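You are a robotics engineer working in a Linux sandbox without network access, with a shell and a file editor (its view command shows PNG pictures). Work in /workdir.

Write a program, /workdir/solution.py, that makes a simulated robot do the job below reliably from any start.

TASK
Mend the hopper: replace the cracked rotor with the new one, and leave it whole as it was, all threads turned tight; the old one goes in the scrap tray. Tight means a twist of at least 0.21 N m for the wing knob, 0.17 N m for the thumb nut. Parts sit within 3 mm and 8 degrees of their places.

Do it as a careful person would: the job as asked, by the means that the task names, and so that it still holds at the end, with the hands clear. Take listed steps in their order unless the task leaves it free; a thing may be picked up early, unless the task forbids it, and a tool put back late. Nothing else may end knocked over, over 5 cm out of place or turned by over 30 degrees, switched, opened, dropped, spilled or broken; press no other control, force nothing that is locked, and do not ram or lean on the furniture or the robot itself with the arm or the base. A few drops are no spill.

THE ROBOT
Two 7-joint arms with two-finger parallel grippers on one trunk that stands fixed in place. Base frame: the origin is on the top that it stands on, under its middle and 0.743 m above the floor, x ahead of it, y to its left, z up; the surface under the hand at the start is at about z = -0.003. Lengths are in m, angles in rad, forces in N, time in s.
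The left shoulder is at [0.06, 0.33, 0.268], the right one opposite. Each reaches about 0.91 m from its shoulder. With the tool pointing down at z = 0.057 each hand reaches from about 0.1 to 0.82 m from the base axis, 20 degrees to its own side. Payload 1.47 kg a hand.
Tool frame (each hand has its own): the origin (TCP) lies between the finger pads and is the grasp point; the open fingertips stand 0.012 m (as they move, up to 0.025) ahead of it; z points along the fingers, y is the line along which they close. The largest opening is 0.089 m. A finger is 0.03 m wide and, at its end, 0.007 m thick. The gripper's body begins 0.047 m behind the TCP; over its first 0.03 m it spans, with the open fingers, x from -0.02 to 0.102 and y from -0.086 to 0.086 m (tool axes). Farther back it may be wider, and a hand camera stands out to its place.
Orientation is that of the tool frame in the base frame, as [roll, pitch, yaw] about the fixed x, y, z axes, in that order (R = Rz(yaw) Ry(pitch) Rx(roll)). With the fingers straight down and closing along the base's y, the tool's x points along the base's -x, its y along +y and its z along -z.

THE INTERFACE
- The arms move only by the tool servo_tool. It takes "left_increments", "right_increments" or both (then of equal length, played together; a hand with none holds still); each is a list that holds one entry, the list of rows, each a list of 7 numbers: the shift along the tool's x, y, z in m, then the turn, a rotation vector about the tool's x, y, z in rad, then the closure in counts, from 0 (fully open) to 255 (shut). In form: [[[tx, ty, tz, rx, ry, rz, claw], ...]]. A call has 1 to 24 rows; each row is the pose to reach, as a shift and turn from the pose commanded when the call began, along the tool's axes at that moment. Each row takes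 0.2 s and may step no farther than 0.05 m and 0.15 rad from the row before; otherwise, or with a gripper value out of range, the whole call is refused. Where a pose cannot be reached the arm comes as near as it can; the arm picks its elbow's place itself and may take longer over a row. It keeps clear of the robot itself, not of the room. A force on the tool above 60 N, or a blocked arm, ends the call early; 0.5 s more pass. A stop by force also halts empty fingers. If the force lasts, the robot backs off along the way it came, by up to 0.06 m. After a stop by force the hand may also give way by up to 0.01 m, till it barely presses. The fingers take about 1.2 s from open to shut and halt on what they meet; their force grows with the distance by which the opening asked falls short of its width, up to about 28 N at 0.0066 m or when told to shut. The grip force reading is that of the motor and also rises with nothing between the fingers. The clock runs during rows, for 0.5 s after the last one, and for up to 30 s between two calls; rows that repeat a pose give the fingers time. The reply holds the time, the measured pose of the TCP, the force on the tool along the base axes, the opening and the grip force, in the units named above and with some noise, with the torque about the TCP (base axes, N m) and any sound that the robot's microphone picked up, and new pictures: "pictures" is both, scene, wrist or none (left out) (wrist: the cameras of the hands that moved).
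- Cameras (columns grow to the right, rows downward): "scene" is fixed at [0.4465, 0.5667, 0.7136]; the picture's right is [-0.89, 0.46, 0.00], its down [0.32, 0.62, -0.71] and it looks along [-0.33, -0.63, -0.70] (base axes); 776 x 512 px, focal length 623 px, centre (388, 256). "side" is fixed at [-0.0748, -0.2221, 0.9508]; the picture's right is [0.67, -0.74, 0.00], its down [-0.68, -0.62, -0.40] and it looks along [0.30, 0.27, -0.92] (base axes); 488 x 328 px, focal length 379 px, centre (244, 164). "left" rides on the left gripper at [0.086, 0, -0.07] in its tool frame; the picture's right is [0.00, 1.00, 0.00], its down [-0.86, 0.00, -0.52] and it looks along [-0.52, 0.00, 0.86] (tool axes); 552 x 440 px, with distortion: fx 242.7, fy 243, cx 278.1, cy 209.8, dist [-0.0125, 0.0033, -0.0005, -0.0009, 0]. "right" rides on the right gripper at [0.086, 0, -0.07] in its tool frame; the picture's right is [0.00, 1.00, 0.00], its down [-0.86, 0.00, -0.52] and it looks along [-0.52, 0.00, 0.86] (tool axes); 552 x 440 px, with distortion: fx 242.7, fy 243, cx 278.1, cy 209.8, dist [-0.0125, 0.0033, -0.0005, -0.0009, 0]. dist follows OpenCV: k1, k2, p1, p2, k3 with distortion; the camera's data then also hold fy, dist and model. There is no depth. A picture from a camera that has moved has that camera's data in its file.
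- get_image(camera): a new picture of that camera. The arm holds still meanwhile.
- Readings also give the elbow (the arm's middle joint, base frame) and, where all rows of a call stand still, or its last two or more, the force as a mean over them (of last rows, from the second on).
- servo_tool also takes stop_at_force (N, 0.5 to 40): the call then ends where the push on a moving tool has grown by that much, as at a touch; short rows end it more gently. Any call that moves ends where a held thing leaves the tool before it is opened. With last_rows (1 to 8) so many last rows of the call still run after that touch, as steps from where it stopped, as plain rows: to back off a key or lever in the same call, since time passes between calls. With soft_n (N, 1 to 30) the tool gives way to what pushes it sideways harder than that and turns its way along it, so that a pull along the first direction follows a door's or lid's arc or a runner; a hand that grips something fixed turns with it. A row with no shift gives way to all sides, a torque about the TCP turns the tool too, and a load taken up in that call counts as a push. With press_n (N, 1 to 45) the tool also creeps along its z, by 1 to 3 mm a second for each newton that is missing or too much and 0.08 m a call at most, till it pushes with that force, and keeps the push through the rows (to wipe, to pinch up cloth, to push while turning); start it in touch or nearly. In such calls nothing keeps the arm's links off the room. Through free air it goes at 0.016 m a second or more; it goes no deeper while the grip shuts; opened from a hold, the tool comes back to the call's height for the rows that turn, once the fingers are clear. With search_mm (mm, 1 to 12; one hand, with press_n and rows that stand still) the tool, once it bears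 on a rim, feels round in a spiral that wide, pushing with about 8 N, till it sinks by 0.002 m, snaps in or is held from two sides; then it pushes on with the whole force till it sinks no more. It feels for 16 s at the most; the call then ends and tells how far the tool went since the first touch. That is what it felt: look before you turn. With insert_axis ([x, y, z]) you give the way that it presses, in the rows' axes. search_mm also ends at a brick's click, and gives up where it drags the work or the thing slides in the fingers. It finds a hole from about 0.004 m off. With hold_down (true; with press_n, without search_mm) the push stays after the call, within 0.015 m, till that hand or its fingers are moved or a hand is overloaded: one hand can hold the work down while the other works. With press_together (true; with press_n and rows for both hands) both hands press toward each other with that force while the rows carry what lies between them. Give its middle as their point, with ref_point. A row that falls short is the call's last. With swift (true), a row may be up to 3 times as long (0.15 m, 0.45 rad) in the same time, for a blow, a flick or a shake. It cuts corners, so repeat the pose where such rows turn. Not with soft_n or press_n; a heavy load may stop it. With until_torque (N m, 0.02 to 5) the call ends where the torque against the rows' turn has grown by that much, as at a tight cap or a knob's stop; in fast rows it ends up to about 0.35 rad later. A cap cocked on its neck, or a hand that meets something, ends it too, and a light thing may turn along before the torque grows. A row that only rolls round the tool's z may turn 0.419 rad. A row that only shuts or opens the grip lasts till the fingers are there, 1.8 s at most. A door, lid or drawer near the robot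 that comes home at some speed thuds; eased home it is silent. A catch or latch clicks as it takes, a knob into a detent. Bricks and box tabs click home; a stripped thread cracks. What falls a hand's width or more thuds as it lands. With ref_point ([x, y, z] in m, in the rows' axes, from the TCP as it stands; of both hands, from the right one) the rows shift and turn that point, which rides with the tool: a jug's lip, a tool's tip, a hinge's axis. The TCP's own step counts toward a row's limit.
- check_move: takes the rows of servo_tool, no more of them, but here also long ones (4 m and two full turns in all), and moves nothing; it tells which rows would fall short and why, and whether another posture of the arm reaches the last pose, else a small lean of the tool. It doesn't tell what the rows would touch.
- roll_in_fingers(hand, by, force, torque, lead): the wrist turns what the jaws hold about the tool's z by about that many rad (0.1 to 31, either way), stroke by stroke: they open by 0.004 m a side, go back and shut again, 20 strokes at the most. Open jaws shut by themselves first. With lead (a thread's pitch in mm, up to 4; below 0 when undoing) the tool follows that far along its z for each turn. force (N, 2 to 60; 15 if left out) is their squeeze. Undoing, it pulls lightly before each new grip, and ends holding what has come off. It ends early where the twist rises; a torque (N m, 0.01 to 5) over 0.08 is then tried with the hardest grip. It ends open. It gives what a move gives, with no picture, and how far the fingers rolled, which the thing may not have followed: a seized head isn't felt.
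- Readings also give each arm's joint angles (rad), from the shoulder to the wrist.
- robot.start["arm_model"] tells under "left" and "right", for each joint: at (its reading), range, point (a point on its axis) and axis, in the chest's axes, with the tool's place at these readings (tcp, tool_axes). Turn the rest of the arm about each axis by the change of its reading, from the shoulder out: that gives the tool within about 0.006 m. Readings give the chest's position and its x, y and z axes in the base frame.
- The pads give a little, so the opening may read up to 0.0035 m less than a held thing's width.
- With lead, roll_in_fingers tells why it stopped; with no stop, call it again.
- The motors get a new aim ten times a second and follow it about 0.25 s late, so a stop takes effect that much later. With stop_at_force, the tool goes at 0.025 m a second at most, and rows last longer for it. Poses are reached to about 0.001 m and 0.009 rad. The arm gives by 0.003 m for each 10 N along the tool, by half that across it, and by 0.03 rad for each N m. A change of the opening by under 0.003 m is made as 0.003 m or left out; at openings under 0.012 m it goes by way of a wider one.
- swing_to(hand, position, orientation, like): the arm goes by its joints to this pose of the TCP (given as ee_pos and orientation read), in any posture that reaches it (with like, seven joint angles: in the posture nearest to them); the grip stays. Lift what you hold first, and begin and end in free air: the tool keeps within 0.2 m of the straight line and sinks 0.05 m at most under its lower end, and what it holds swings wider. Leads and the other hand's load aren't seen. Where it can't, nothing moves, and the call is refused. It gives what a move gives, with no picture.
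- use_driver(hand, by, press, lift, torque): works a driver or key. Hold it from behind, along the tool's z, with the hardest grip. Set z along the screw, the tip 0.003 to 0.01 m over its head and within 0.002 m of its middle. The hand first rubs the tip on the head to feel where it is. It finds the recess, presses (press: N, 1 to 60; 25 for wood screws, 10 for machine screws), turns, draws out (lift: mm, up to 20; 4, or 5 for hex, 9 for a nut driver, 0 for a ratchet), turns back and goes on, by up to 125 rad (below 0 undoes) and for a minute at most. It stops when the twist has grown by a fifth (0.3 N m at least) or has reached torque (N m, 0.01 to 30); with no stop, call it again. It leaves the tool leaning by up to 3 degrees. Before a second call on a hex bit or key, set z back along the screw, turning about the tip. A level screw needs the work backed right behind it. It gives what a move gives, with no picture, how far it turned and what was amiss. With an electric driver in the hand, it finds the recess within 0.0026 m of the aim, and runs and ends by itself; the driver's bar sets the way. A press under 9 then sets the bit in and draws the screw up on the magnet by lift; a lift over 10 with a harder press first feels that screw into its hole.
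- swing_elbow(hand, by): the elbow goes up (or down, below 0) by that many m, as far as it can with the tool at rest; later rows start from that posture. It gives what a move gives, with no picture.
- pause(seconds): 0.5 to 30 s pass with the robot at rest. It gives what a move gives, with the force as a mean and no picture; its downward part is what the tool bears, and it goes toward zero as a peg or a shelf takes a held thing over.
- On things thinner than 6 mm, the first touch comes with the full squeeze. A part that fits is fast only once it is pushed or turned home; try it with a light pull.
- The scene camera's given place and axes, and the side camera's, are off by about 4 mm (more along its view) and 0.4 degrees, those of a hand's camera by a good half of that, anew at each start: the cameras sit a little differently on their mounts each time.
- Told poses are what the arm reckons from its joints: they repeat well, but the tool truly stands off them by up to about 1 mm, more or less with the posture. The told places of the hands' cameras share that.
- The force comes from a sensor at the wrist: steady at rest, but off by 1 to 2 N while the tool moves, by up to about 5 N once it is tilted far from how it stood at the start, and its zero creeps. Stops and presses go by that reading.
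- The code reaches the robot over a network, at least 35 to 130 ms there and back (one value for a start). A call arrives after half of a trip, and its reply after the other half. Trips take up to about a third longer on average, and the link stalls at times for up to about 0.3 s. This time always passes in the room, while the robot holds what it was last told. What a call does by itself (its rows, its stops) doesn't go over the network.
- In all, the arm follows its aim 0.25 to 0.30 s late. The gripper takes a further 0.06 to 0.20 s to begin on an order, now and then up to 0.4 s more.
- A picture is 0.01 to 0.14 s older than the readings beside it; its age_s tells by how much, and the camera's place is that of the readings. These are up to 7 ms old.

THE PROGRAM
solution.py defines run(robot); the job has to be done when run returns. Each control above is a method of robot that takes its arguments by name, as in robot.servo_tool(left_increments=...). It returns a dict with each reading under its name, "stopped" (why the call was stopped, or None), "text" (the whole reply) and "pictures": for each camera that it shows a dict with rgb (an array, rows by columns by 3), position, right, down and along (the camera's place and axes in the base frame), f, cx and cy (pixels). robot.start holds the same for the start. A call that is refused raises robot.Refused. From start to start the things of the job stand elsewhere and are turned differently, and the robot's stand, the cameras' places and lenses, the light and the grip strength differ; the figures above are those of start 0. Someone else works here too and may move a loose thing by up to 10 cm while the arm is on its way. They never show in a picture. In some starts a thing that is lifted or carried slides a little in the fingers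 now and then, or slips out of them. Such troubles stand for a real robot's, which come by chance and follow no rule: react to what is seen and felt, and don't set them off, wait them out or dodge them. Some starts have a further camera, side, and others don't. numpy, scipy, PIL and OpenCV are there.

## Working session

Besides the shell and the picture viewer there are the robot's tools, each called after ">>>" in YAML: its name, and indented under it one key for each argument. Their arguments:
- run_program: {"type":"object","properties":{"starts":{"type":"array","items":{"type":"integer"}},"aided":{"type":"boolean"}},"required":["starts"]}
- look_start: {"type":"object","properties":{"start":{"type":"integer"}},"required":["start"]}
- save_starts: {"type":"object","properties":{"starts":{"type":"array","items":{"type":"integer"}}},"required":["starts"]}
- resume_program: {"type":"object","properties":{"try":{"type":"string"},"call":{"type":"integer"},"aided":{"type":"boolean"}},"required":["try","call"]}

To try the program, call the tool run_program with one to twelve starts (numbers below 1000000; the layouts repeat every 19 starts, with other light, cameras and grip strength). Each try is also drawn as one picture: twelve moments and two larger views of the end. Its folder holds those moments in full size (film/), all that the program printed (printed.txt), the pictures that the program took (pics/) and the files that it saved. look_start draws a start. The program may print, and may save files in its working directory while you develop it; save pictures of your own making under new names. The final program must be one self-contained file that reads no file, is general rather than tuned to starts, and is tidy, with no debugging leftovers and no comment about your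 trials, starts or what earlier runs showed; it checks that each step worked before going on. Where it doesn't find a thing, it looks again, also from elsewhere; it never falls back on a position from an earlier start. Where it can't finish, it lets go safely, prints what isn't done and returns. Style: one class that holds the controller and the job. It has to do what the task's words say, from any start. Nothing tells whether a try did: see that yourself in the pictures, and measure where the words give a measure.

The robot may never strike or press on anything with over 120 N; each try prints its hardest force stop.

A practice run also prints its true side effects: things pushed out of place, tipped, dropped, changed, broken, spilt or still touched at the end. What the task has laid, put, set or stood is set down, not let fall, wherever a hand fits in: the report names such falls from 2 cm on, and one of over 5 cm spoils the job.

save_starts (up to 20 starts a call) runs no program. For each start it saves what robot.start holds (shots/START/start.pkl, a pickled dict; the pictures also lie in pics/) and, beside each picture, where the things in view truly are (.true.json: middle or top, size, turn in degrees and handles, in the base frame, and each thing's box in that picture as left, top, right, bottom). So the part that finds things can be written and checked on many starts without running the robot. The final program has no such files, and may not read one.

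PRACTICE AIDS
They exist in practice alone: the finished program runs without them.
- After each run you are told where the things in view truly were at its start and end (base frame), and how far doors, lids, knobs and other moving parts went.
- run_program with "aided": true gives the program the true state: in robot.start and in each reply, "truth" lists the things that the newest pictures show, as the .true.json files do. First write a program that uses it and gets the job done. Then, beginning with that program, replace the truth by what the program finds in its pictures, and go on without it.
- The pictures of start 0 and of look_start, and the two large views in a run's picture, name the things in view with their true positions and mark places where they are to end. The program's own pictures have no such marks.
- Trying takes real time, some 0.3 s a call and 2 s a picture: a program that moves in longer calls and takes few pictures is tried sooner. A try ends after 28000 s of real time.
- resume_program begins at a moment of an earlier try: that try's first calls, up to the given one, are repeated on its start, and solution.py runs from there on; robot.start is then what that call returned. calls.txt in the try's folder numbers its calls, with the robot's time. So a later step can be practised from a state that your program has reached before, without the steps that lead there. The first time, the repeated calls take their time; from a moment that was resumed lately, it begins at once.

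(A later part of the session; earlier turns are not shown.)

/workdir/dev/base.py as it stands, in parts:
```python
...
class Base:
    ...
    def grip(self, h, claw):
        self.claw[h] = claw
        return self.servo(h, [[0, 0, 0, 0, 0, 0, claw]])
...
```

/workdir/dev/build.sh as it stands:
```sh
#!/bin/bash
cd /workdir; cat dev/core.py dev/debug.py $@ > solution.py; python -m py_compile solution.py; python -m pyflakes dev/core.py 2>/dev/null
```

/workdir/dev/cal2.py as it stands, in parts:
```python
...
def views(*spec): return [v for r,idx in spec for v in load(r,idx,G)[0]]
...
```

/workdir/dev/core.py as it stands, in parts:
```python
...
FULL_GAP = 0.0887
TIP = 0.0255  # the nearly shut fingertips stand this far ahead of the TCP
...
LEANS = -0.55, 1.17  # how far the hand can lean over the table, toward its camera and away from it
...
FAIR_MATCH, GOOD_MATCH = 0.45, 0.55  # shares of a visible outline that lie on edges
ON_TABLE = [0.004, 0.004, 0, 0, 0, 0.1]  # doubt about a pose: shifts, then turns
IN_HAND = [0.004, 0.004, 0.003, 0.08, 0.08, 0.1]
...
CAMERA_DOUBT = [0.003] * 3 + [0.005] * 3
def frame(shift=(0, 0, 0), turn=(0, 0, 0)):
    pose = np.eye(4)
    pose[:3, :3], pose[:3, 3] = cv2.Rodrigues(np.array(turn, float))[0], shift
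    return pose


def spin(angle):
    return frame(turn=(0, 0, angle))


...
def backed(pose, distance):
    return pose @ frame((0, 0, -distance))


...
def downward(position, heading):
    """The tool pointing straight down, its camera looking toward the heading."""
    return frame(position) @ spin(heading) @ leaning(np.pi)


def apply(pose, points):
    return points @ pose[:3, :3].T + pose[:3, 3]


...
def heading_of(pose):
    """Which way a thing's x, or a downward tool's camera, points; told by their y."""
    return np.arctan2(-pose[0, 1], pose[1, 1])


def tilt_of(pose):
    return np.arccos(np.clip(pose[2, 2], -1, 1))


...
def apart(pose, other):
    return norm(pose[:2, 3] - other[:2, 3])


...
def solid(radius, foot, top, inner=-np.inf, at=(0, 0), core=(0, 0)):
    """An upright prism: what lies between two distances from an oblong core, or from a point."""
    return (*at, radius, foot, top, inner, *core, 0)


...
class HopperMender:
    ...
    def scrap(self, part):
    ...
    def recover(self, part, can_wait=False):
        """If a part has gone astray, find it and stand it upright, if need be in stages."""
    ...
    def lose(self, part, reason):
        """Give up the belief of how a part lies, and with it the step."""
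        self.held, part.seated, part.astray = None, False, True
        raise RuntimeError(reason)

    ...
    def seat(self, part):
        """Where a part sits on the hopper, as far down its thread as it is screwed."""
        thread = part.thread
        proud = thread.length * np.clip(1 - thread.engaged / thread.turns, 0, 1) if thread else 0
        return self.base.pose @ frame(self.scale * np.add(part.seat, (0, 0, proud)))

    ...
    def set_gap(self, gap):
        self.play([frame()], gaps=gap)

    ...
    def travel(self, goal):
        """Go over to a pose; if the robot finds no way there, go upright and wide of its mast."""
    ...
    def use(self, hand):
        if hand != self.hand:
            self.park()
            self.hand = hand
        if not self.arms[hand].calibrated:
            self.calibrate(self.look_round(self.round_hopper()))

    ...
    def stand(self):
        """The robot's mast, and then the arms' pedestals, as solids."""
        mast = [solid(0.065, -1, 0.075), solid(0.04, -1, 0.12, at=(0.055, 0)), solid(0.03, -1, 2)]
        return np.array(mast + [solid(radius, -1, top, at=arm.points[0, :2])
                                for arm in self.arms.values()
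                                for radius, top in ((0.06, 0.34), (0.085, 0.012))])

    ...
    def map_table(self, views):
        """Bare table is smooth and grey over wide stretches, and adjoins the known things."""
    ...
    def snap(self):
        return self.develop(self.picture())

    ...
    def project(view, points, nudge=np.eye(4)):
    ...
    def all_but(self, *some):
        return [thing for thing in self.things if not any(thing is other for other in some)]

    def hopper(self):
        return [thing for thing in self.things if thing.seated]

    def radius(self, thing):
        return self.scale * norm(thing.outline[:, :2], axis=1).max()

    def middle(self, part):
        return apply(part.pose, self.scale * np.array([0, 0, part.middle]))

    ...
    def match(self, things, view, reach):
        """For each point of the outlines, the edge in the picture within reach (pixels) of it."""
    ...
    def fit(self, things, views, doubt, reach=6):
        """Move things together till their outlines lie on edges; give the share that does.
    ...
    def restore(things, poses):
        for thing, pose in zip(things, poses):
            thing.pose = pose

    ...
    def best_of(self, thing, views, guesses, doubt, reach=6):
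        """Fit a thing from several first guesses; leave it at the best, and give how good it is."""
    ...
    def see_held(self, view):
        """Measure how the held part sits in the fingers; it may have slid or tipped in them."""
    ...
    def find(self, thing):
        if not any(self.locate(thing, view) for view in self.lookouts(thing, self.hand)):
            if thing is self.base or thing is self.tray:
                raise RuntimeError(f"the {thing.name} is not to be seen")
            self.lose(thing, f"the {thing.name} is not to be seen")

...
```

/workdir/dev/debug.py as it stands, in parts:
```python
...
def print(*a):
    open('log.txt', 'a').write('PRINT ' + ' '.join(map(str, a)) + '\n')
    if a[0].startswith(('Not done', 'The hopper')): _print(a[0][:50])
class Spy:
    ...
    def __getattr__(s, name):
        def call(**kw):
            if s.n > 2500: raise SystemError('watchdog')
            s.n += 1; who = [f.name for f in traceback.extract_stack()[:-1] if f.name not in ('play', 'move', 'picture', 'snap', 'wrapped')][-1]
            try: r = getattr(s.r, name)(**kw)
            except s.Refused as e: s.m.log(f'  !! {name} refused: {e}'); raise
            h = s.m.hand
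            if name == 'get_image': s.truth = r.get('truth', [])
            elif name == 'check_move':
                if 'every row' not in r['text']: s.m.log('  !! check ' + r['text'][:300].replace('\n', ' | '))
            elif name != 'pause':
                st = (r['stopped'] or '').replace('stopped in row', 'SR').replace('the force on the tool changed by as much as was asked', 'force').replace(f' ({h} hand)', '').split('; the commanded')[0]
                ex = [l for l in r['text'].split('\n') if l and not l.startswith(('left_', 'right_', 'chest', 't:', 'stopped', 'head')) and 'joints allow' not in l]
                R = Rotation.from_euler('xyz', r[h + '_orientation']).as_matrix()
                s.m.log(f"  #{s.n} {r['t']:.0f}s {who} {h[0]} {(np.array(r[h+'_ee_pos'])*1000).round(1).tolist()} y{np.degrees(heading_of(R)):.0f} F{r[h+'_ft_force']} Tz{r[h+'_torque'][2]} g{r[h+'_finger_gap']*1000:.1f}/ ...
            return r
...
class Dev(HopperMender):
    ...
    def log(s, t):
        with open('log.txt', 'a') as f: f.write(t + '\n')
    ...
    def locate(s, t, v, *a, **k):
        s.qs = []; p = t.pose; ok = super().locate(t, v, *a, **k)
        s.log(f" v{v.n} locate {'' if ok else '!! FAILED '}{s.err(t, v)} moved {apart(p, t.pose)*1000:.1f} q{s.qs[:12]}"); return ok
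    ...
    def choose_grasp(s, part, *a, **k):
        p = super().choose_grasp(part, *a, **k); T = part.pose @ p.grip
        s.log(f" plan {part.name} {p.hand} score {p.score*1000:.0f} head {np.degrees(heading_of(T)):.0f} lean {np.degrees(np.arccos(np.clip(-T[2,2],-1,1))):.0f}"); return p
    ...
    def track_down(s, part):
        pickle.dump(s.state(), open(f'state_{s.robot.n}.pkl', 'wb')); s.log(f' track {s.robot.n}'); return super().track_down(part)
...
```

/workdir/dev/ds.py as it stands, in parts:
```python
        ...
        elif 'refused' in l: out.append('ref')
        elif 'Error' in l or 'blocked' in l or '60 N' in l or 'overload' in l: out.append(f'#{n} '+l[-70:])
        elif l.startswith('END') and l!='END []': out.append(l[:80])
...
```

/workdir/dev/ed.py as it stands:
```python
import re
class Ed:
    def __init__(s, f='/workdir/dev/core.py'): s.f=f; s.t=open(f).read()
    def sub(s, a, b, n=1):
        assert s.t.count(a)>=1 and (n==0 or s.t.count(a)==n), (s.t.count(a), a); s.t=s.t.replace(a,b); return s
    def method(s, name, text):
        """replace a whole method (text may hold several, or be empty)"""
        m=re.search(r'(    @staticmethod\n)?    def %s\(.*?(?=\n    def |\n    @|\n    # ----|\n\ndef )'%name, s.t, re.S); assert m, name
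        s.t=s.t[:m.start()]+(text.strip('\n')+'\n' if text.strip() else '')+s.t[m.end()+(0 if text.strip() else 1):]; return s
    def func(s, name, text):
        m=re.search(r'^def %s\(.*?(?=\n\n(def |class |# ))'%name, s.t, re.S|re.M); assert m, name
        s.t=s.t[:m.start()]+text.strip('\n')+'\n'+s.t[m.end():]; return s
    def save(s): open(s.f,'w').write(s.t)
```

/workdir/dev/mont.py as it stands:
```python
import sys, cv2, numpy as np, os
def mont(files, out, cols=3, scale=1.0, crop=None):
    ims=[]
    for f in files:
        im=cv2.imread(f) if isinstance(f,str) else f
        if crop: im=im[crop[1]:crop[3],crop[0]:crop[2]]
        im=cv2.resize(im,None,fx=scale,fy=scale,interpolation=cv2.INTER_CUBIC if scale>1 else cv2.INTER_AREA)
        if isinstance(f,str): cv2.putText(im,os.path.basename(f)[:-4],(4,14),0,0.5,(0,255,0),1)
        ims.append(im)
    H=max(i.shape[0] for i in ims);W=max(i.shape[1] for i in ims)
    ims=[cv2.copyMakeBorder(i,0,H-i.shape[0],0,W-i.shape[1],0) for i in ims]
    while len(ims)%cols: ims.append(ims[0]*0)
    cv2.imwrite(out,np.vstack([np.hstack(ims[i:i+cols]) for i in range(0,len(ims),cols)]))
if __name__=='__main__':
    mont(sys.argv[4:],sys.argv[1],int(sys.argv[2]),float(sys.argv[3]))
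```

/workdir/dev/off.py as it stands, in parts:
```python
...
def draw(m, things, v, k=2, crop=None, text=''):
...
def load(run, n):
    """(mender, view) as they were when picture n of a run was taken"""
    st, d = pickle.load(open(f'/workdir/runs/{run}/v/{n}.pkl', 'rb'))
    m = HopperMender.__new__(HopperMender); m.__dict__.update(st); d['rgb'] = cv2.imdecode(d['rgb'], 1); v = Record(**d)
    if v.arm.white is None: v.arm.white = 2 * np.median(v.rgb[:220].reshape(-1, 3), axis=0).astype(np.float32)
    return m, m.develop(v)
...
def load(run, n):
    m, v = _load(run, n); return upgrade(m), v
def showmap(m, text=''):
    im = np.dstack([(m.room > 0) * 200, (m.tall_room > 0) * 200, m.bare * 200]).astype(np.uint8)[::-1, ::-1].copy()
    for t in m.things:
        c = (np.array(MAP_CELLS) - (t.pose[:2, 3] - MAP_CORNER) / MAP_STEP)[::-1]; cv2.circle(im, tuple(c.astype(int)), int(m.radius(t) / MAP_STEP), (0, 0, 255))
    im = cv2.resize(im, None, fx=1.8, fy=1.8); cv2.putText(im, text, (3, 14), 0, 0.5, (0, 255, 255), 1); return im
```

```bash
cd /workdir/dev && python ds.py 027
```

```text
9: v13 thumb nut [-3.5,-1.0,-2.5] 0.3 2/0 [-3.5,0.6,2.7] q0.61/0.62/12 
   #275 D-nut 0/0ok 
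   #462 D-rotor 0/0ok 
   #635 D-nut 6/0 pr-58:-0>-2 [#667 arm fell short] 4/0 pl-56:52>53 [#694 arm fell short] 2/0 pl-61:52>52 [#718 arm fell short] 3/0 pl-62:52>53 [#746 fingers met something over nut] 1/0 pl-58:67>68 [#770 arm fell short] 3/0 pr-50:67>68 [#795 place is out of reach] 2/0 pl-66:52>51 [#824 fingers met something over nut]
14: 
   #94 D-nut 0/0ok 
   #491 D-nut 179/180 pl-23:-0>67 [#527 fingers met something over nut] 179/180 pl-24:-0>67 [#559 fingers met something over nut] 178/180 pl-31:-0>67 [#593 fingers met something over nut] 179/180 pl-20:67>-21 91/90 pl5:17>67 42/40 pl9:34>76 [#719 something is in way of nut] [#725 Letting go: something is in way of] [#726 Letting
   #898 D-nut found pl-1:52>-24 v102 thumb nut [1.3,3.3,2.0] 0.4 105/105 [3.2,0.1,-3.4] q0.61/0.86/12 90/90 pl4:34>67 0/0ok
15: 
   #101 D-nut 0/0ok 
   #208 D-bowl no@v19-18 [#307 hopper does not match its pictures] no@v37-36 [#408 hopper does not match its pictures] no@v55-54 [#510 hopper does not match its pictures] no@v73-72 [#612 hopper does not match its pictures] no@v91-90 [#714 hopper does not match its pictures] no@v109-108 [#815 hopper does not match its pictures] n
16: 
   #113 D-nut 0/0ok 
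   #284 D-knob 0/0ok 
   #355 D-rotor 0/0ok 
   #547 D-nut 5/0 pl-24:-9>-7 [#582 fingers met something over nut] 7/0 pl-37:34>28 [#613 fingers met something over nut] 6/0 pl-22:-9>-11 0/0ok
17: v10 thumb nut [-2.7,1.3,-4.2] 0.1 2/1 [-3.5,0.3,3.4] q0.76/0.93/12 
   #174 D-nut 154/160 pl-3:34>67 ref 177/180 pl1:67>-24 91/90 pl7:-0>67 0/0ok 
   #360 D-bowl 0/0ok 
   #454 D-knob 87/87 pl0:34>11 90/90 pl9:-0>67 0/0ok 
   #598 D-rotor 0/0ok 
   #645 D-rotor 0/0ok v86 wing knob [-2.2,0.4,-3.8] -0.0 1/0 [-3.0,0.2,3.6] q0.49/0.75/56 
   #727 D-knob no@v87-86 92/88 pl7:34>-21 v94 wing knob [0.6,-6.8,-2.4] 17.4 33/30 [-5.8,0.1,3.9] q0.53/0.65/56 0/0ok 
   #949 D-nut 0/0S [#982 fingers met something over nut] 0/0S 
   #1097 D-nut found pl0:52>-26 89/90 pl5:17>67 48/44 pl10:-0>48 ref 0/0ok
18: 
   #138 D-nut 89/90 pl-1:52>6 [#183 arm does not get there this way] 89/90 pr-10:-0>-5 90/90 pr-10:-0>-5 #234 !! ['the right wrist leant on something,up to 48 N','stops so far: 1'] [#234 arm was stopped on its way] 89/90 pr-10:-0>-5 91/90 pl4:34>67 0/0ok 
   #440 D-nut 90/90 pl8:-0>67 0/0ok 
   #625 D-knob 88/87 pl9:-0>67 [#686 something is in way of knob] [#694 Letting go: something is in way of] [#695 Letting go: there was no better pl] 0/0ok 
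   #758 D-rotor 0/0ok 
   #834 D-knob no@v92-91 0/0S 
   #974 D-nut found pl0:52>-26 [#1010 fingers met something over nut] found pl0:52>-26 [#1042 fingers met something over nut] found pl0:52>-26 v119 thumb nut [-3.0,-1.5,1.0] 0.1 101/100 [1.8,-0.4,-2.1] q0.74/0.8/12 [#1085 something is in way of nut] [#1093 Letting go: something is in way of] [#1094 Letting go: there was no bette
   #1461 D-nut found pl-98:67>-24 [#1497 neither hand gets at nut] found pl-96:67>-24 [#1514 neither hand gets at nut] found pl-97:67>-24 [#1531 neither hand gets at nut] found pl-98:67>-24 [#1548 neither hand gets at nut]
```

```bash
cd /workdir/runs && c() { cut -c1-${1:-150} | sed 's/the //g; s/Tz[-0-9.]* //'; }; f=027_start18/log.txt; grep -E 'examine|pinch' $f | sed -n '1,10p' | c 110; grep -E '^  #(23[0-4]|68[2-6]|100[7-9]|1010|108[2-5]) ' $f | c; grep -A9 "#974 " $f | grep DROP; grep -E 'examine' $f | sed -n '15,40p' | c 75;  grep -E '^  #(98[0-2]) ' 027_start17/log.txt | c; grep -B1 -A1 'seated 1' 027_start17/log.txt | grep -v '^  #' | c
```

```text
 v13-17 examine [207. 271.  41.] thumb nut err [0.1,-0.2,-0.5] -0.1d tilt 89/90 q0.38 seated 0 astray 1 9s
 pinch thumb nut left score -1 head 79 lean 52>6 tilt 89 w27
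 v19-21 examine [172. 286.  13.] thumb nut err [0.1,-0.2,-0.2] -0.0d tilt 89/90 q0.41 seated 0 astray 1 5s
 pinch thumb nut right score -10 head 171 lean -0>-5 tilt 84 w36
 v22-24 examine [172. 285.  13.] thumb nut err [0.1,-0.3,-0.1] 0.3d tilt 90/90 q0.4 seated 0 astray 1 6s
 pinch thumb nut right score -10 head 169 lean -0>-5 tilt 85 w36
 v25-27 examine [172. 285.  13.] thumb nut err [0.0,-0.1,-0.3] 0.1d tilt 89/90 q0.4 seated 0 astray 1 5s
 pinch thumb nut right score -10 head 171 lean -0>-5 tilt 84 w36
 v32-34 examine [195. 271.  13.] thumb nut err [0.0,0.2,0.1] 0.5d tilt 91/90 q0.36 seated 0 astray 1 5s
 pinch thumb nut left score 4 head 60 lean 34>67 tilt 58 w36
  #230 473s glide l [199.4,284.9,550.1] y-180 F[-0.2,-0.4,-0.5] g88.8/0.0  
  #231 474s glide l [280.5,329.4,549.8] y180 F[-0.6,-0.4,0.0] g88.8/0.0  
  #232 475s glide l [279.9,330.3,550.3] y-180 F[0.1,-0.3,-0.2] g88.8/0.1  
  #233 476s set_gap r [280.4,-329.9,549.8] y-180 F[-0.4,0.1,-0.1] g35.6/0.1  
  #234 479s swing r [237.6,201.2,344.2] y-174 F[-0.6,-0.7,0.6] g35.6/0.0 stopped: arm was blocked !! ['right wrist leant on something,u
  #682 1324s glide l [297.1,-25.2,79.8] y-120 F[0.3,-0.3,0.5] g43.7/27.6  !! ['stops so far: 1']
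  #685 1328s touch_down l [296.6,-24.1,40.8] y-121 F[0.3,0.0,0.6] g43.7/27.7  !! ['stops so far: 1']
  #686 1329s touch_down l [296.3,-24.1,39.9] y-121 F[-0.1,-0.3,0.6] g43.7/27.2 SR 2: force !! ['stops so far: 1']
  #1009 1892s reach_for l [293.9,-25.5,51.1] y-104 F[0.1,-0.5,0.3] g35.6/0.0  !! ['stops so far: 1']
  #1010 1894s reach_for l [299.0,-6.9,33.9] y-105 F[0.0,-0.4,0.2] g35.6/0.1 SR 1: force !! ['stops so far: 1']
  #1082 2015s swing l [330.1,-24.5,78.0] y30 F[0.4,-0.1,0.0] g25.2/28.0  !! ['stops so far: 1']
  #1085 2019s touch_down l [332.3,-24.1,39.2] y29 F[0.0,0.1,0.1] g25.2/28.0 SR 1: force !! ['stops so far: 1']
DROP thumb nut at [300.   1. 125.]
 v110-112 examine [303.  10.   5.] thumb nut at [304.  11.  16.] no truth q
 v114-116 examine [304.  10.   5.] thumb nut at [304.  11.  16.] no truth q
 v121-123 examine [349. -15.  15.] thumb nut err [-0.1,-0.1,-0.5] -0.4d til
 v128-130 examine [349. -15.  13.] thumb nut err [0.2,-0.1,0.4] -0.1d tilt 
 v132-134 examine [351. -11.  13.] thumb nut err [0.1,-0.1,0.1] -0.3d tilt 
 v136-138 examine [351. -11.  13.] thumb nut err [0.0,-0.2,-0.3] 0.2d tilt 
 v143-145 examine [349. -15.  13.] thumb nut err [-0.1,0.2,-0.3] -0.0d tilt
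 v151-153 examine [400. 301.  11.] thumb nut err [-0.7,0.2,-0.3] 0.2d tilt 
 v155-157 examine [401. 302.  11.] thumb nut err [-0.6,0.1,-0.3] -0.2d tilt
 v159-161 examine [401. 302.  11.] thumb nut err [-0.7,-0.1,-0.3] -0.1d til
 v164-169 examine [155. -13.  40.] thumb nut at [57. 49. 16.] no truth q0.7
 v170-172 examine [58. 49.  5.] thumb nut at [58. 49. 16.] no truth q0.74 s
 v173-175 examine [58. 49.  5.] thumb nut at [58. 49. 16.] no truth q0.66 s
 v176-178 examine [58. 49.  5.] thumb nut at [58. 48. 16.] no truth q0.72 s
  #981 1668s reach_for l [205.3,-199.2,122.1] y-9 F[0.7,0.7,0.1] g43.5/0.0  
  #982 1670s reach_for l [204.5,-199.3,106.5] y-9 F[0.6,0.6,0.1] g43.5/0.0 SR 1: force 
 v109 locate !! FAILED hopper err [-0.1,0.2,-0.1] 0.1d tilt 0/0 moved 0.0 q[0.51, 0.51, 0.08, 0.07, 0.08, 0.13]
 v109-110 examine [ 200. -197.   35.] thumb nut err [0.3,-0.3,-0.3] -0.3d tilt 0/0 q0.55 seated 1 astray 0 4s
 plan thumb nut left score 5 head -9 lean 0
--
 v112 locate hopper err [-0.0,-0.2,-0.1] 0.1d tilt 0/0 moved 0.4 q[0.6, 0.6, 0.06, 0.09, 0.09, 0.07, 0.71, 0.59]
 v112-114 examine [ 205. -199.   69.] thumb nut err [0.2,-0.7,0.0] -0.2d tilt 0/0 q0.75 seated 1 astray 0 6s
 plan thumb nut left score 17 head -119 lean 0
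```

```bash
cd /workdir/dev && cat > t8.py <<'EOF'
from off import *
import re
R={}
for f in sorted(glob.glob('/workdir/runs/02[4-9]_*/log.txt')):
    for l in open(f):
        k=re.match(r' v(\d+) held (thumb nut|wing knob) err',l)
        if not k: continue
        run=f.split('/')[-2]; m,v=load(run,k[1]); p=m.held; P=p.pose
        T=min((t for t in v.truth if t['name']==p.name),key=lambda t:norm(t['centre']-m.middle(p))); h=(7.1 if p.symmetry>9 else 9.85)*m.scale
        err=lambda: 1000*norm(apply(p.pose,np.array([0,0,h]))-T['centre'])
        e0=err(); turns=(0,.18,-.18,.36,-.36) if p.symmetry<9 else (0,)
        q=m.best_of(p,[v],[P@spin(t) for t in turns],ON_TABLE); off=apart(p.pose,P)*1000; e1=err(); p.pose=P
        m.see_held(v); e2=err(); R.setdefault(p.name,[]).append((q,off,e1,e2))
        if q<.6 or max(e0,e1,e2)>2.3 or off>1.5: print(run,k[1],p.name[0],'A' if p.astray else '',f'prior {e0:.1f} planar q{q:.2f} off {off:.1f} err {e1:.1f} final {e2:.1f}')
for k,a in R.items(): print(k,len(a),np.percentile(a,[10,50,90],axis=0).round(2).T.tolist())
EOF
./py t8.py; cat > /tmp/a.py <<'EOF'
from off import *
ims=[]
for run,n in (('027_start9',13),('027_start17',10),('027_start17',86)):
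    m,v=load(run,n); p=m.held; q=m.fit([p],[v],ON_TABLE); c=m.project(v,m.middle(p)).astype(int); ims.append(draw(m,[p],v,5,(c[0]-45,c[1]-50,c[0]+45,c[1]+50),f'{q:.2f}'))
mont(ims,'/tmp/m.png',3)
EOF
./py /tmp/a.py
```

```text
024_start0 10 t  prior 0.6 planar q0.88 off 0.2 err 0.9 final 4.2
024_start4 14 t  prior 1.3 planar q0.55 off 0.4 err 1.0 final 1.0
024_start9 17 t  prior 0.9 planar q0.88 off 1.9 err 1.8 final 1.8
024_start9 25 w  prior 1.0 planar q0.69 off 1.6 err 1.4 final 1.4
025_start11 10 t  prior 0.7 planar q0.76 off 0.9 err 0.9 final 5.4
025_start11 22 w  prior 0.9 planar q0.59 off 1.0 err 1.0 final 1.0
025_start11 49 t  prior 0.9 planar q0.68 off 0.6 err 0.8 final 6.0
025_start11 51 t  prior 2.4 planar q0.78 off 0.2 err 2.2 final 2.2
025_start11 53 t  prior 2.1 planar q0.75 off 0.4 err 2.4 final 2.4
025_start12 23 w  prior 0.4 planar q0.39 off 1.1 err 1.1 final 0.4
025_start12 48 t  prior 1.3 planar q0.75 off 0.7 err 2.0 final 2.3
025_start14 10 t  prior 0.6 planar q0.85 off 0.3 err 0.3 final 4.1
025_start14 14 t  prior 0.8 planar q0.87 off 0.3 err 1.1 final 5.5
025_start3 14 t  prior 1.6 planar q0.85 off 2.6 err 2.9 final 2.9
025_start3 22 w  prior 1.1 planar q0.74 off 1.6 err 2.4 final 2.4
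025_start3 35 w  prior 0.2 planar q0.74 off 1.1 err 1.0 final 3.8
025_start4 14 t  prior 0.9 planar q0.82 off 1.1 err 1.2 final 2.4
025_start5 17 t  prior 2.7 planar q0.44 off 1.3 err 3.0 final 7.2
025_start6 35 w  prior 0.8 planar q0.39 off 0.1 err 0.7 final 0.8
025_start7 10 t  prior 0.6 planar q0.58 off 0.9 err 1.3 final 1.3
025_start8 10 t  prior 1.8 planar q0.74 off 1.1 err 2.8 final 2.8
025_start8 14 t  prior 2.1 planar q0.87 off 1.9 err 1.5 final 1.5
026_start9 13 t  prior 0.6 planar q0.86 off 2.1 err 1.8 final 1.8
027_start14 102 t A prior 1.1 planar q0.61 off 0.2 err 1.0 final 4.0
027_start14 109 t A prior 1.6 planar q0.88 off 1.9 err 1.0 final 1.0
027_start16 15 t  prior 1.0 planar q0.83 off 1.6 err 1.0 final 1.0
027_start17 10 t  prior 0.8 planar q0.76 off 0.2 err 0.8 final 5.1
027_start17 19 t A prior 1.4 planar q0.62 off 1.2 err 0.8 final 2.9
027_start17 56 w A prior 0.9 planar q0.55 off 2.4 err 1.9 final 1.9
027_start17 86 w  prior 0.8 planar q0.49 off 0.1 err 0.7 final 4.4
027_start17 94 w A prior 1.3 planar q0.53 off 2.0 err 2.5 final 7.2
027_start17 101 w  prior 0.3 planar q0.47 off 0.5 err 0.4 final 3.2
027_start18 119 t A prior 0.8 planar q0.74 off 0.6 err 0.6 final 3.4
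027_start18 120 t A prior 3.3 planar q0.78 off 0.4 err 2.9 final 2.9
027_start18 141 t A prior 1.1 planar q0.65 off 1.2 err 0.8 final 13.5
027_start9 13 t  prior 0.6 planar q0.61 off 0.9 err 1.3 final 4.4
thumb nut 102 [[0.67, 0.85, 0.91], [0.18, 0.65, 1.27], [0.57, 0.99, 1.82], [0.59, 1.2, 3.33]]
wing knob 50 [[0.55, 0.75, 0.88], [0.18, 0.6, 1.33], [0.61, 1.03, 1.9], [0.61, 1.06, 2.3]]
```

View /tmp/m.png

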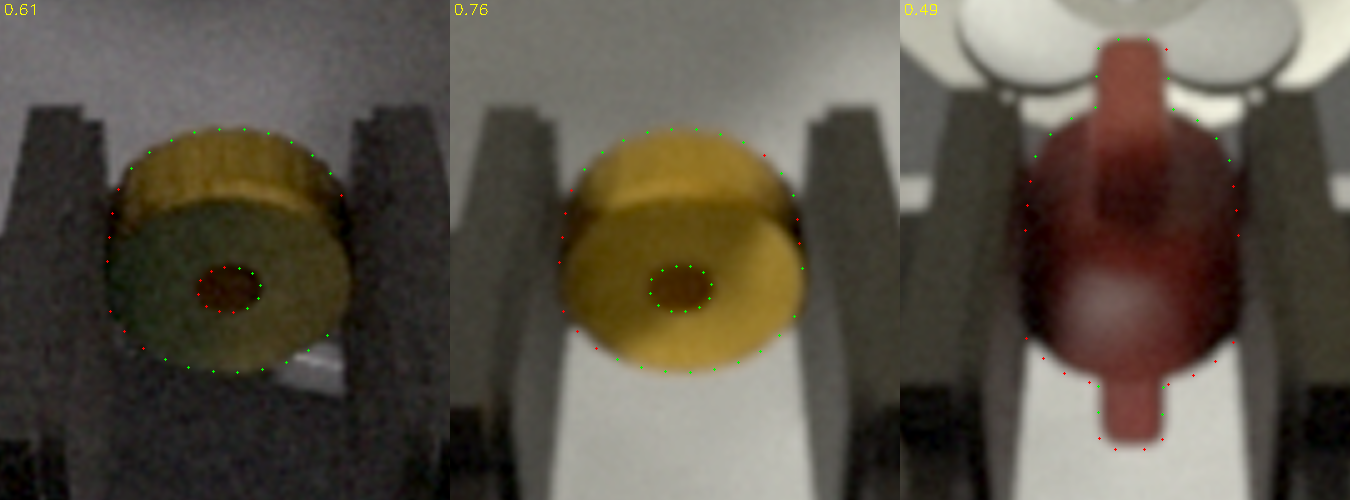

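```bash
cd /workdir/dev && cat > /tmp/a.py <<'EOF'
from off import *
ims=[showmap(load(r,n)[0],f'{r} {n}') for r,n in (('027_start18',9),('027_start18',60),('027_start18',120),('027_start17',120))]
for r,n in (('027_start18',113),('027_start17',111)):
    m,v=load(r,n); ims.append(cv2.resize(draw(m,m.things,v,1,None,str(v.n)),ims[0].shape[1::-1]))
mont(ims,'/tmp/m.png',3)
b=None
for n in range(9,125):
    st,d=pickle.load(open(f'/workdir/runs/027_start18/v/{n}.pkl','rb')); a=st['bare'][95:125,100:150].sum()
    if b is not None and a>b+30: print(n-1,a-b,z,end='; ')
    b=a; z=d['tool'][2,3].round(2)
EOF
./py /tmp/a.py
```

```text
54 206 0.09; 
```

View /tmp/m.png

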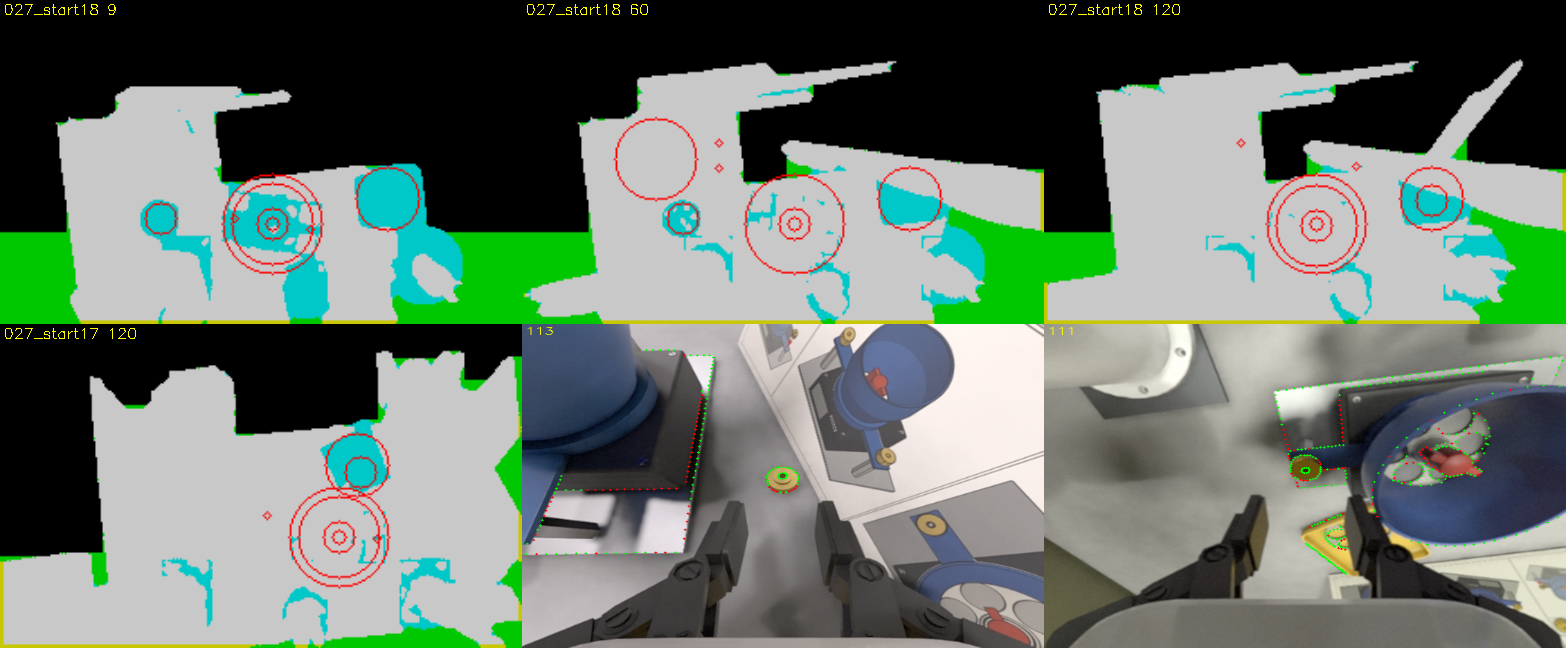

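```bash
cd /workdir/dev && cat > /tmp/e8.py <<'EOF'
from ed import Ed
e = Ed()
e.method('see_held','''
    def see_held(self, view):
        """Measure how the held part sits in the fingers; it may have slid or tipped in them.

        One view doesn't tell how far off a small part is, so one that has slid counts as astray.
        """
        part = self.held
        turns = (0, 0.18, -0.18, 0.36, -0.36) if part.symmetry < 100 else (0,)
        guesses = [part.pose @ spin(turn) for turn in turns]
        quality, pose = self.best_of(part, [view], guesses, ON_TABLE), part.pose
        slid = quality < 0.35 or apart(pose, guesses[0]) > 0.003
        part.astray |= bool(slid and part.lumps)
        if slid or not part.lumps:
            pads = backed(view.tool, 0.006 - TIP)
            tilts = (0, 0.2, -0.2, 0.4, -0.4) if quality < FAIR_MATCH else (0,)
            slides = [pads @ frame((x, 0, z), (0, tilt, 0)) @ inv(pads) for tilt in tilts
                      for x in (0, 0.005, -0.005, 0.01, -0.01) for z in (0, 0.007)]
            guesses = [pose] + [slide @ guess for slide in slides for guess in guesses]
            freely = self.best_of(part, [view], guesses, IN_HAND, 10)
            change = inv(pose) @ part.pose
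            off_level = abs(change[2, 3]) > 0.002 or tilt_of(change) > 0.055
            if freely > quality + (0 if off_level and not part.lumps else 0.2):
                quality, pose = freely, part.pose
        if quality >= FAIR_MATCH:
            self.grip = inv(pose) @ view.tool
        part.pose = view.tool @ inv(self.grip)
''')
e.sub('''            self.see_held(view)
            if not self.locate(self.base, view):''','''            self.see_held(view)
            if part.astray:
                raise RuntimeError(f"the {part.name} has slid in the fingers")
            if not self.locate(self.base, view):''')
e.sub('''        table = solid(9, -1, self.table)
        solids = np.r_[self.stand(), [table], self.solids(self.all_but(self.held, *skip))]
''','''        other = -self.arms[hand].points[0, 1]
        parked = solid(0.13, PARK[1] - 0.03, 2, at=(PARK[0], other)), solid(0.07, 0.3, 2, at=(0.06, other))
        solids = np.r_[self.stand(), parked, [solid(9, -1, self.table)],
                       self.solids(self.all_but(self.held, *skip))]
''')
e.sub('downward((0.28, self.arms[self.hand].points[0, 1], 0.55), np.pi)','downward((PARK[0], self.arms[self.hand].points[0, 1], PARK[1]), np.pi)')
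e.sub('AMPLE = 0.03','PARK = 0.28, 0.55  # how far ahead and how high the idle hand waits\nAMPLE = 0.03')
e.method('glances','''
    def glances(self, hand, poses):
        """Views from those of the poses that the hand gets to."""
        for pose in poses:
            load = self.held
            try:
                self.use(hand)
                if not load:
                    self.set_gap(FULL_GAP)
                self.travel(pose)
            except (RuntimeError, self.robot.Refused):
                if load:
                    raise
            else:
                yield self.snap()
''')
e.sub('''                views.append(view)
''','''                views.append(view)
                self.map_table([view])
''')
e.sub("(*thing.pose[:2, 3], 0.26)","(*thing.pose[:2, 3], 0.28)")
e.sub('if blind < 0.7 and self.rate','if self.rate')
e.sub('self.table + 0.03 - part.pose[2, 3]','self.table + 0.055 - part.pose[2, 3]')
e.method('calibrate','''
    def calibrate(self, views, scale_doubt=0.0):
        arm, before = self.arms[self.hand], [thing.pose for thing in self.things]
        doubt = ON_TABLE + CAMERA_DOUBT + [scale_doubt]
        if self.fit(self.hopper(), views, doubt, 12) < GOOD_MATCH:
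            arm.mount = frame()
            self.restore(self.things, before)
            raise RuntimeError("the hopper does not match its pictures")
        arm.calibrated = True
''')
e.method('take_stock','''
    def take_stock(self, part):
        """A part that is upright on its seat, or in the open, is no longer astray."""
        if tilt_of(part.pose) > 0.008 / self.radius(part) ** 0.75:
            return
        thread, proud, offset = part.thread, self.proud(part), inv(self.seat(part)) @ part.pose
        length = thread.length * self.scale if thread else 0
        square = np.cos(part.symmetry * heading_of(offset)) > np.cos(part.symmetry * 0.1)
        floor = self.table + 0.004 * (apart(part.pose, self.tray.pose) < 0.05)
        if norm(offset[:2, 3]) < 0.003 and -0.003 < proud < length + 0.0025 and (thread or square):
            if thread:
                thread.engaged = thread.turns * np.clip(1 - proud / length, 0, 1)
            part.pose, part.seated, part.astray = self.seat(part), True, False
        elif abs(part.pose[2, 3] - floor) < 0.003:
            part.pose = frame((*part.pose[:2, 3], floor), (0, 0, heading_of(part.pose)))
            part.astray = bool(part.lumps) and self.choose_grasp(part).score < 0
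''')
e.sub('''        self.held, self.grip, part.seated = part, grip, False
''','''        self.held, self.grip, part.seated = part, grip, False
        if part.thread:
            part.thread.engaged = 0
''')
e.sub('''        cost = norm(spots - part.pose[:2, 3], axis=1) + 10 * np.maximum(0.04 - room, 0)
''','''        wanted, leeway = (0.12, 0.1) if part.astray and part.lumps else (0.04, 0.2)
        cost = norm(spots - part.pose[:2, 3], axis=1) + 10 * np.maximum(wanted - room, 0)
''')
e.sub('abs(reach - 0.46) - 0.2, 0)','abs(reach - 0.46) - leeway, 0)')
e.sub('''        for pose in [frame()] + [tool @ inv(grip) for tool in tools]:
''','''        upright = [frame()] if -grip[2, 2] > np.cos(LEANS[1] + 0.01) else []
        for pose in upright + [tool @ inv(grip) for tool in tools]:
''')
e.sub('''                self.lose(part, f"the fingers met''','''                self.out_of_reach += [(self.hand, goal)] * part.astray
                self.lose(part, f"the fingers met''')
e.sub('''        self.recover(part)
        if not part.seated:
            self.find(part)
            if self.in_tray(part):
                return
''','''        self.recover(part)
''')
e.sub('''        if part.astray:
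            self.track_down(part)
        if not self.in_tray(part):''','''        if not self.in_tray(part):''')
e.method('in_tray','''
    def in_tray(self, part):
        if part.astray:
            self.track_down(part)
        self.locate(self.tray, self.snap())
        return not part.astray and apart(part.pose, self.tray.pose) < 0.03

    def check_scrap(self, part):
        if not part.astray:
            self.find(part)
        if not self.in_tray(part):
            self.scrap(part)
''')
e.sub('still in the tray", self.scrap','still in the tray", self.check_scrap')
e.sub('''                self.out_of_reach += [(self.hand, goal)] * part.astray
''','''                if part.astray:
                    self.out_of_reach.append((self.hand, goal))
''')
e.save()
EOF
./py /tmp/e8.py; ./py t8.py | awk '$NF>2.3 || /\[\[/' ; ./py t2.py | cut -c1-130 | grep R; sed -i "s/'chest', 't:'/'stops so', 'chest', 't:'/" debug.py; sed -i "s/'blocked' in l or/'blocked' in l or 'leant' in l or/" ds.py; ./build.sh dev/drop.py
```

```text
025_start11 53 t  prior 2.1 planar q0.75 off 0.4 err 2.4 final 2.4
025_start3 14 t  prior 1.6 planar q0.85 off 2.6 err 2.9 final 2.9
025_start3 22 w  prior 1.1 planar q0.74 off 1.6 err 2.4 final 2.4
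025_start5 17 t  prior 2.7 planar q0.44 off 1.3 err 3.0 final 2.7
025_start8 10 t  prior 1.8 planar q0.74 off 1.1 err 2.8 final 2.8
027_start17 94 w A prior 1.3 planar q0.53 off 2.0 err 2.5 final 2.5
027_start18 120 t A prior 3.3 planar q0.78 off 0.4 err 2.9 final 2.9
thumb nut 102 [[0.67, 0.85, 0.91], [0.18, 0.65, 1.27], [0.57, 0.99, 1.82], [0.57, 0.99, 1.82]]
wing knob 50 [[0.55, 0.75, 0.88], [0.18, 0.6, 1.33], [0.61, 1.03, 1.9], [0.57, 1.02, 1.9]]
2 L29>7cm R2B>12cm L30>41cm L30>14cm L30>26 | L25/14(30) L25(28) L30(30) L25(29) R2(2) 1s
5 L29>11cm R2B>19cm L30>20cm L29>17cm L30>25 | L22/14(30) L25(30) L30(30) L27(29) R2(2) 2s
7 L29>9cm L28>8cm L29>37cm L29>13cm L30>24 | R-37/14(30) RESTAGE L12/26 L27(28) L30(29) L26(29) L25(28) 2s
8 L29>17cm L28>8cm L29>40cm L29>24cm L30>26 | R-36/14(30) RESTAGE L3/26 L27(28) L30(29) L27(29) L25(28) 2s
9 L-9>12cm R11>12cm L30>45cm L29>13cm L30>24 | L30(30) L26(30) L30(30) L-9(-9) R7(11) 1s
13 L22>12cm R-3B>13cm L30>38cm L29>12cm L30>26 | L30(30) L23(23) L30(30) L23(22) R-3(-3) 1s
15 L19B>13cm L22>12cm L30>36cm L30>14cm L30>25 | R-11/14(30) RESTAGE L14/26 L26(28) L30(30) L18(18) L22(22) 2s
18 L1>10cm R11>8cm L30>38cm L28>40cm L30>27 | L24/14(30) L27(30) L30(30) L2(1) R4(11) 2s
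```

>>> run_program:
  starts: [15,18,20,22,26,31]
  aided: true

```text
start 15: the program ran to its end; ended at 1770 s after 960 calls; force stops 0; side effects: none; picture: runs/028_start15/film.png
truly, at the start (base frame, m): hopper base middle [0.242, 0.071, 0.041], turned -169.0 degrees; rotor middle [0.192, 0.329, 0.012], turned -25.0 degrees; hopper bowl middle [0.242, 0.071, 0.086], turned -169.0 degrees; wing knob middle [0.242, 0.071, 0.084], turned -169.0 degrees; thumb nut middle [0.337, 0.089, 0.061], turned -169.0 degrees; thumb nut middle [0.147, 0.052, 0.061], turned -169.0 degrees; cracked rotor middle [0.242, 0.071, 0.062], turned -169.0 degrees; scrap tray top [0.204, -0.185, 0.004], turned -96.0 degrees; leaflet middle [0.514, 0.048, 0.126], turned -88.0 degrees; scrap tray middle [0.204, -0.185, 0.011], turned -96.0 degrees; insulating tape middle [0.508, -0.398, 0.009], turned -96.0 degrees
truly, at the end (base frame, m): hopper base middle [0.241, 0.072, 0.041], turned 61.0 degrees; rotor middle [0.241, 0.072, 0.062], turned -179.0 degrees; hopper bowl middle [0.241, 0.073, 0.086], turned -120.0 degrees; wing knob middle [0.241, 0.072, 0.084], turned -21.0 degrees; thumb nut middle [0.288, 0.156, 0.061], turned 17.0 degrees; thumb nut middle [0.193, -0.012, 0.061], turned 154.0 degrees; cracked rotor middle [0.204, -0.185, 0.016], turned -156.0 degrees; scrap tray top [0.204, -0.185, 0.004], turned -96.0 degrees
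The hopper is mended.

start 18: the program ran to its end; ended at 2130 s after 1430 calls; force stops 2, the hardest at 64 N; side effects: hopper nut0 on the floor; picture: runs/028_start18/film.png
truly, at the start (base frame, m): hopper base middle [0.177, 0.091, 0.045], turned -99.0 degrees; rotor middle [0.191, 0.404, 0.013], turned -84.0 degrees; hopper bowl middle [0.177, 0.091, 0.094], turned -99.0 degrees; wing knob middle [0.177, 0.091, 0.092], turned -99.0 degrees; thumb nut middle [0.194, 0.195, 0.067], turned -99.0 degrees; thumb nut middle [0.16, -0.014, 0.067], turned -99.0 degrees; cracked rotor middle [0.177, 0.091, 0.068], turned -99.0 degrees; scrap tray top [0.246, -0.226, 0.004], turned -83.0 degrees; leaflet middle [0.415, 0.024, 0.137], turned -82.0 degrees; oil can middle [0.495, 0.599, 0.092], turned -63.0 degrees; scrap tray middle [0.246, -0.226, 0.011], turned -83.0 degrees
truly, at the end (base frame, m): hopper base middle [0.177, 0.091, 0.045], turned -99.0 degrees; rotor middle [0.191, 0.404, 0.013], turned -84.0 degrees; hopper bowl middle [0.177, 0.091, 0.094], turned -99.0 degrees; wing knob middle [0.177, 0.091, 0.092], turned -99.0 degrees; thumb nut middle [-0.034, 1.621, -0.727], turned 94.0 degrees; thumb nut middle [0.16, -0.014, 0.067], turned -99.0 degrees; cracked rotor middle [0.177, 0.091, 0.068], turned -99.0 degrees; scrap tray top [0.246, -0.226, 0.004], turned -83.0 degrees
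Not done: take off the thumb nut; take off the thu

start 20: the program ran to its end; ended at 2165 s after 1256 calls; force stops 0; side effects: none; picture: runs/028_start20/film.png
truly, at the start (base frame, m): hopper base middle [0.275, 0.08, 0.037], turned -73.0 degrees; rotor middle [0.398, 0.37, 0.004], turned -47.0 degrees; hopper bowl middle [0.275, 0.08, 0.086], turned -73.0 degrees; wing knob middle [0.275, 0.08, 0.083], turned -73.0 degrees; thumb nut middle [0.244, 0.182, 0.059], turned -73.0 degrees; thumb nut middle [0.306, -0.022, 0.059], turned -73.0 degrees; cracked rotor middle [0.275, 0.08, 0.059], turned -73.0 degrees; scrap tray top [0.311, -0.233, -0.005], turned -92.0 degrees; leaflet middle [0.607, 0.023, 0.128], turned -95.0 degrees; scrap tray middle [0.311, -0.233, 0.003], turned -92.0 degrees
truly, at the end (base frame, m): hopper base middle [0.274, 0.081, 0.037], turned -73.0 degrees; rotor middle [0.275, 0.081, 0.059], turned -134.0 degrees; hopper bowl middle [0.275, 0.081, 0.086], turned -73.0 degrees; wing knob middle [0.274, 0.081, 0.083], turned 13.0 degrees; thumb nut middle [0.271, 0.233, -0.001], turned 63.0 degrees; thumb nut middle [0.305, -0.021, 0.059], turned -178.0 degrees; cracked rotor middle [0.312, -0.234, 0.008], turned -91.0 degrees; scrap tray top [0.311, -0.233, -0.005], turned -92.0 degrees; leaflet middle [0.607, 0.023, 0.128], turned -95.0 degrees
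Not done: fit the thumb nut; see that the cracked

start 22: the program ran to its end; ended at 2422 s after 1249 calls; force stops 0; side effects: none; picture: runs/028_start22/film.png
truly, at the start (base frame, m): hopper base middle [0.3, 0.184, 0.043], turned -69.0 degrees; rotor middle [0.249, 0.423, 0.011], turned 151.0 degrees; hopper bowl middle [0.3, 0.184, 0.09], turned -69.0 degrees; wing knob middle [0.3, 0.184, 0.088], turned -69.0 degrees; thumb nut middle [0.263, 0.28, 0.064], turned -69.0 degrees; thumb nut middle [0.337, 0.088, 0.064], turned -69.0 degrees; cracked rotor middle [0.3, 0.184, 0.064], turned -69.0 degrees; scrap tray top [0.309, -0.187, 0.003], turned -91.0 degrees; leaflet middle [0.596, 0.004, 0.129], turned -94.0 degrees; scrap tray middle [0.309, -0.187, 0.011], turned -91.0 degrees
truly, at the end (base frame, m): hopper base middle [0.286, 0.197, 0.043], turned -76.0 degrees; rotor middle [0.286, 0.197, 0.064], turned 104.0 degrees; hopper bowl middle [0.286, 0.198, 0.09], turned -76.0 degrees; wing knob middle [0.286, 0.197, 0.088], turned -55.0 degrees; thumb nut middle [0.261, 0.297, 0.064], turned -173.0 degrees; thumb nut middle [0.311, 0.098, 0.064], turned 50.0 degrees; cracked rotor middle [0.307, -0.189, 0.015], turned -151.0 degrees; scrap tray top [0.309, -0.187, 0.003], turned -91.0 degrees
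The hopper is mended.

start 26: the program ran to its end; ended at 1198 s after 847 calls; force stops 0; side effects: none; picture: runs/028_start26/film.png
truly, at the start (base frame, m): hopper base middle [0.33, 0.131, 0.037], turned -96.0 degrees; rotor middle [0.178, 0.371, 0.004], turned -68.0 degrees; hopper bowl middle [0.33, 0.131, 0.086], turned -96.0 degrees; wing knob middle [0.33, 0.131, 0.083], turned -96.0 degrees; thumb nut middle [0.342, 0.237, 0.058], turned -96.0 degrees; thumb nut middle [0.318, 0.026, 0.058], turned -96.0 degrees; cracked rotor middle [0.33, 0.131, 0.059], turned -96.0 degrees; scrap tray top [0.341, -0.181, -0.004], turned -83.0 degrees; leaflet middle [0.564, 0.2, 0.123], turned -76.0 degrees; scrap tray middle [0.341, -0.181, 0.003], turned -83.0 degrees
truly, at the end (base frame, m): hopper base middle [0.33, 0.131, 0.037], turned -96.0 degrees; rotor middle [0.178, 0.371, 0.004], turned -68.0 degrees; hopper bowl middle [0.33, 0.131, 0.086], turned -96.0 degrees; wing knob middle [0.33, 0.131, 0.083], turned -96.0 degrees; thumb nut middle [0.412, 0.341, -0.001], turned 78.0 degrees; thumb nut middle [0.318, 0.026, 0.065], turned -122.0 degrees; cracked rotor middle [0.33, 0.131, 0.059], turned -96.0 degrees; scrap tray top [0.341, -0.181, -0.004], turned -83.0 degrees
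Not done: take off the thumb nut; take off the bow

start 31: the program ran to its end; ended at 2514 s after 1528 calls; force stops 0; side effects: none; picture: runs/028_start31/film.png
truly, at the start (base frame, m): hopper base middle [0.311, 0.119, 0.036], turned -100.0 degrees; rotor middle [0.234, 0.341, 0.006], turned -130.0 degrees; hopper bowl middle [0.311, 0.119, 0.08], turned -100.0 degrees; wing knob middle [0.311, 0.119, 0.078], turned -100.0 degrees; thumb nut middle [0.328, 0.214, 0.056], turned -100.0 degrees; thumb nut middle [0.294, 0.024, 0.056], turned -100.0 degrees; cracked rotor middle [0.311, 0.119, 0.056], turned -100.0 degrees; scrap tray top [0.218, -0.217, -0.002], turned -92.0 degrees; leaflet middle [0.522, 0.119, 0.132], turned -88.0 degrees; scrap tray middle [0.218, -0.217, 0.005], turned -92.0 degrees
truly, at the end (base frame, m): hopper base middle [0.309, 0.121, 0.036], turned -101.0 degrees; rotor middle [0.309, 0.121, 0.056], turned 137.0 degrees; hopper bowl middle [0.309, 0.122, 0.08], turned 79.0 degrees; wing knob middle [0.309, 0.121, 0.078], turned 123.0 degrees; thumb nut middle [0.328, 0.216, 0.056], turned 4.0 degrees; thumb nut middle [0.29, 0.027, 0.056], turned 20.0 degrees; cracked rotor middle [0.219, -0.218, 0.01], turned -154.0 degrees; scrap tray top [0.218, -0.217, -0.002], turned -92.0 degrees
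The hopper is mended.
```

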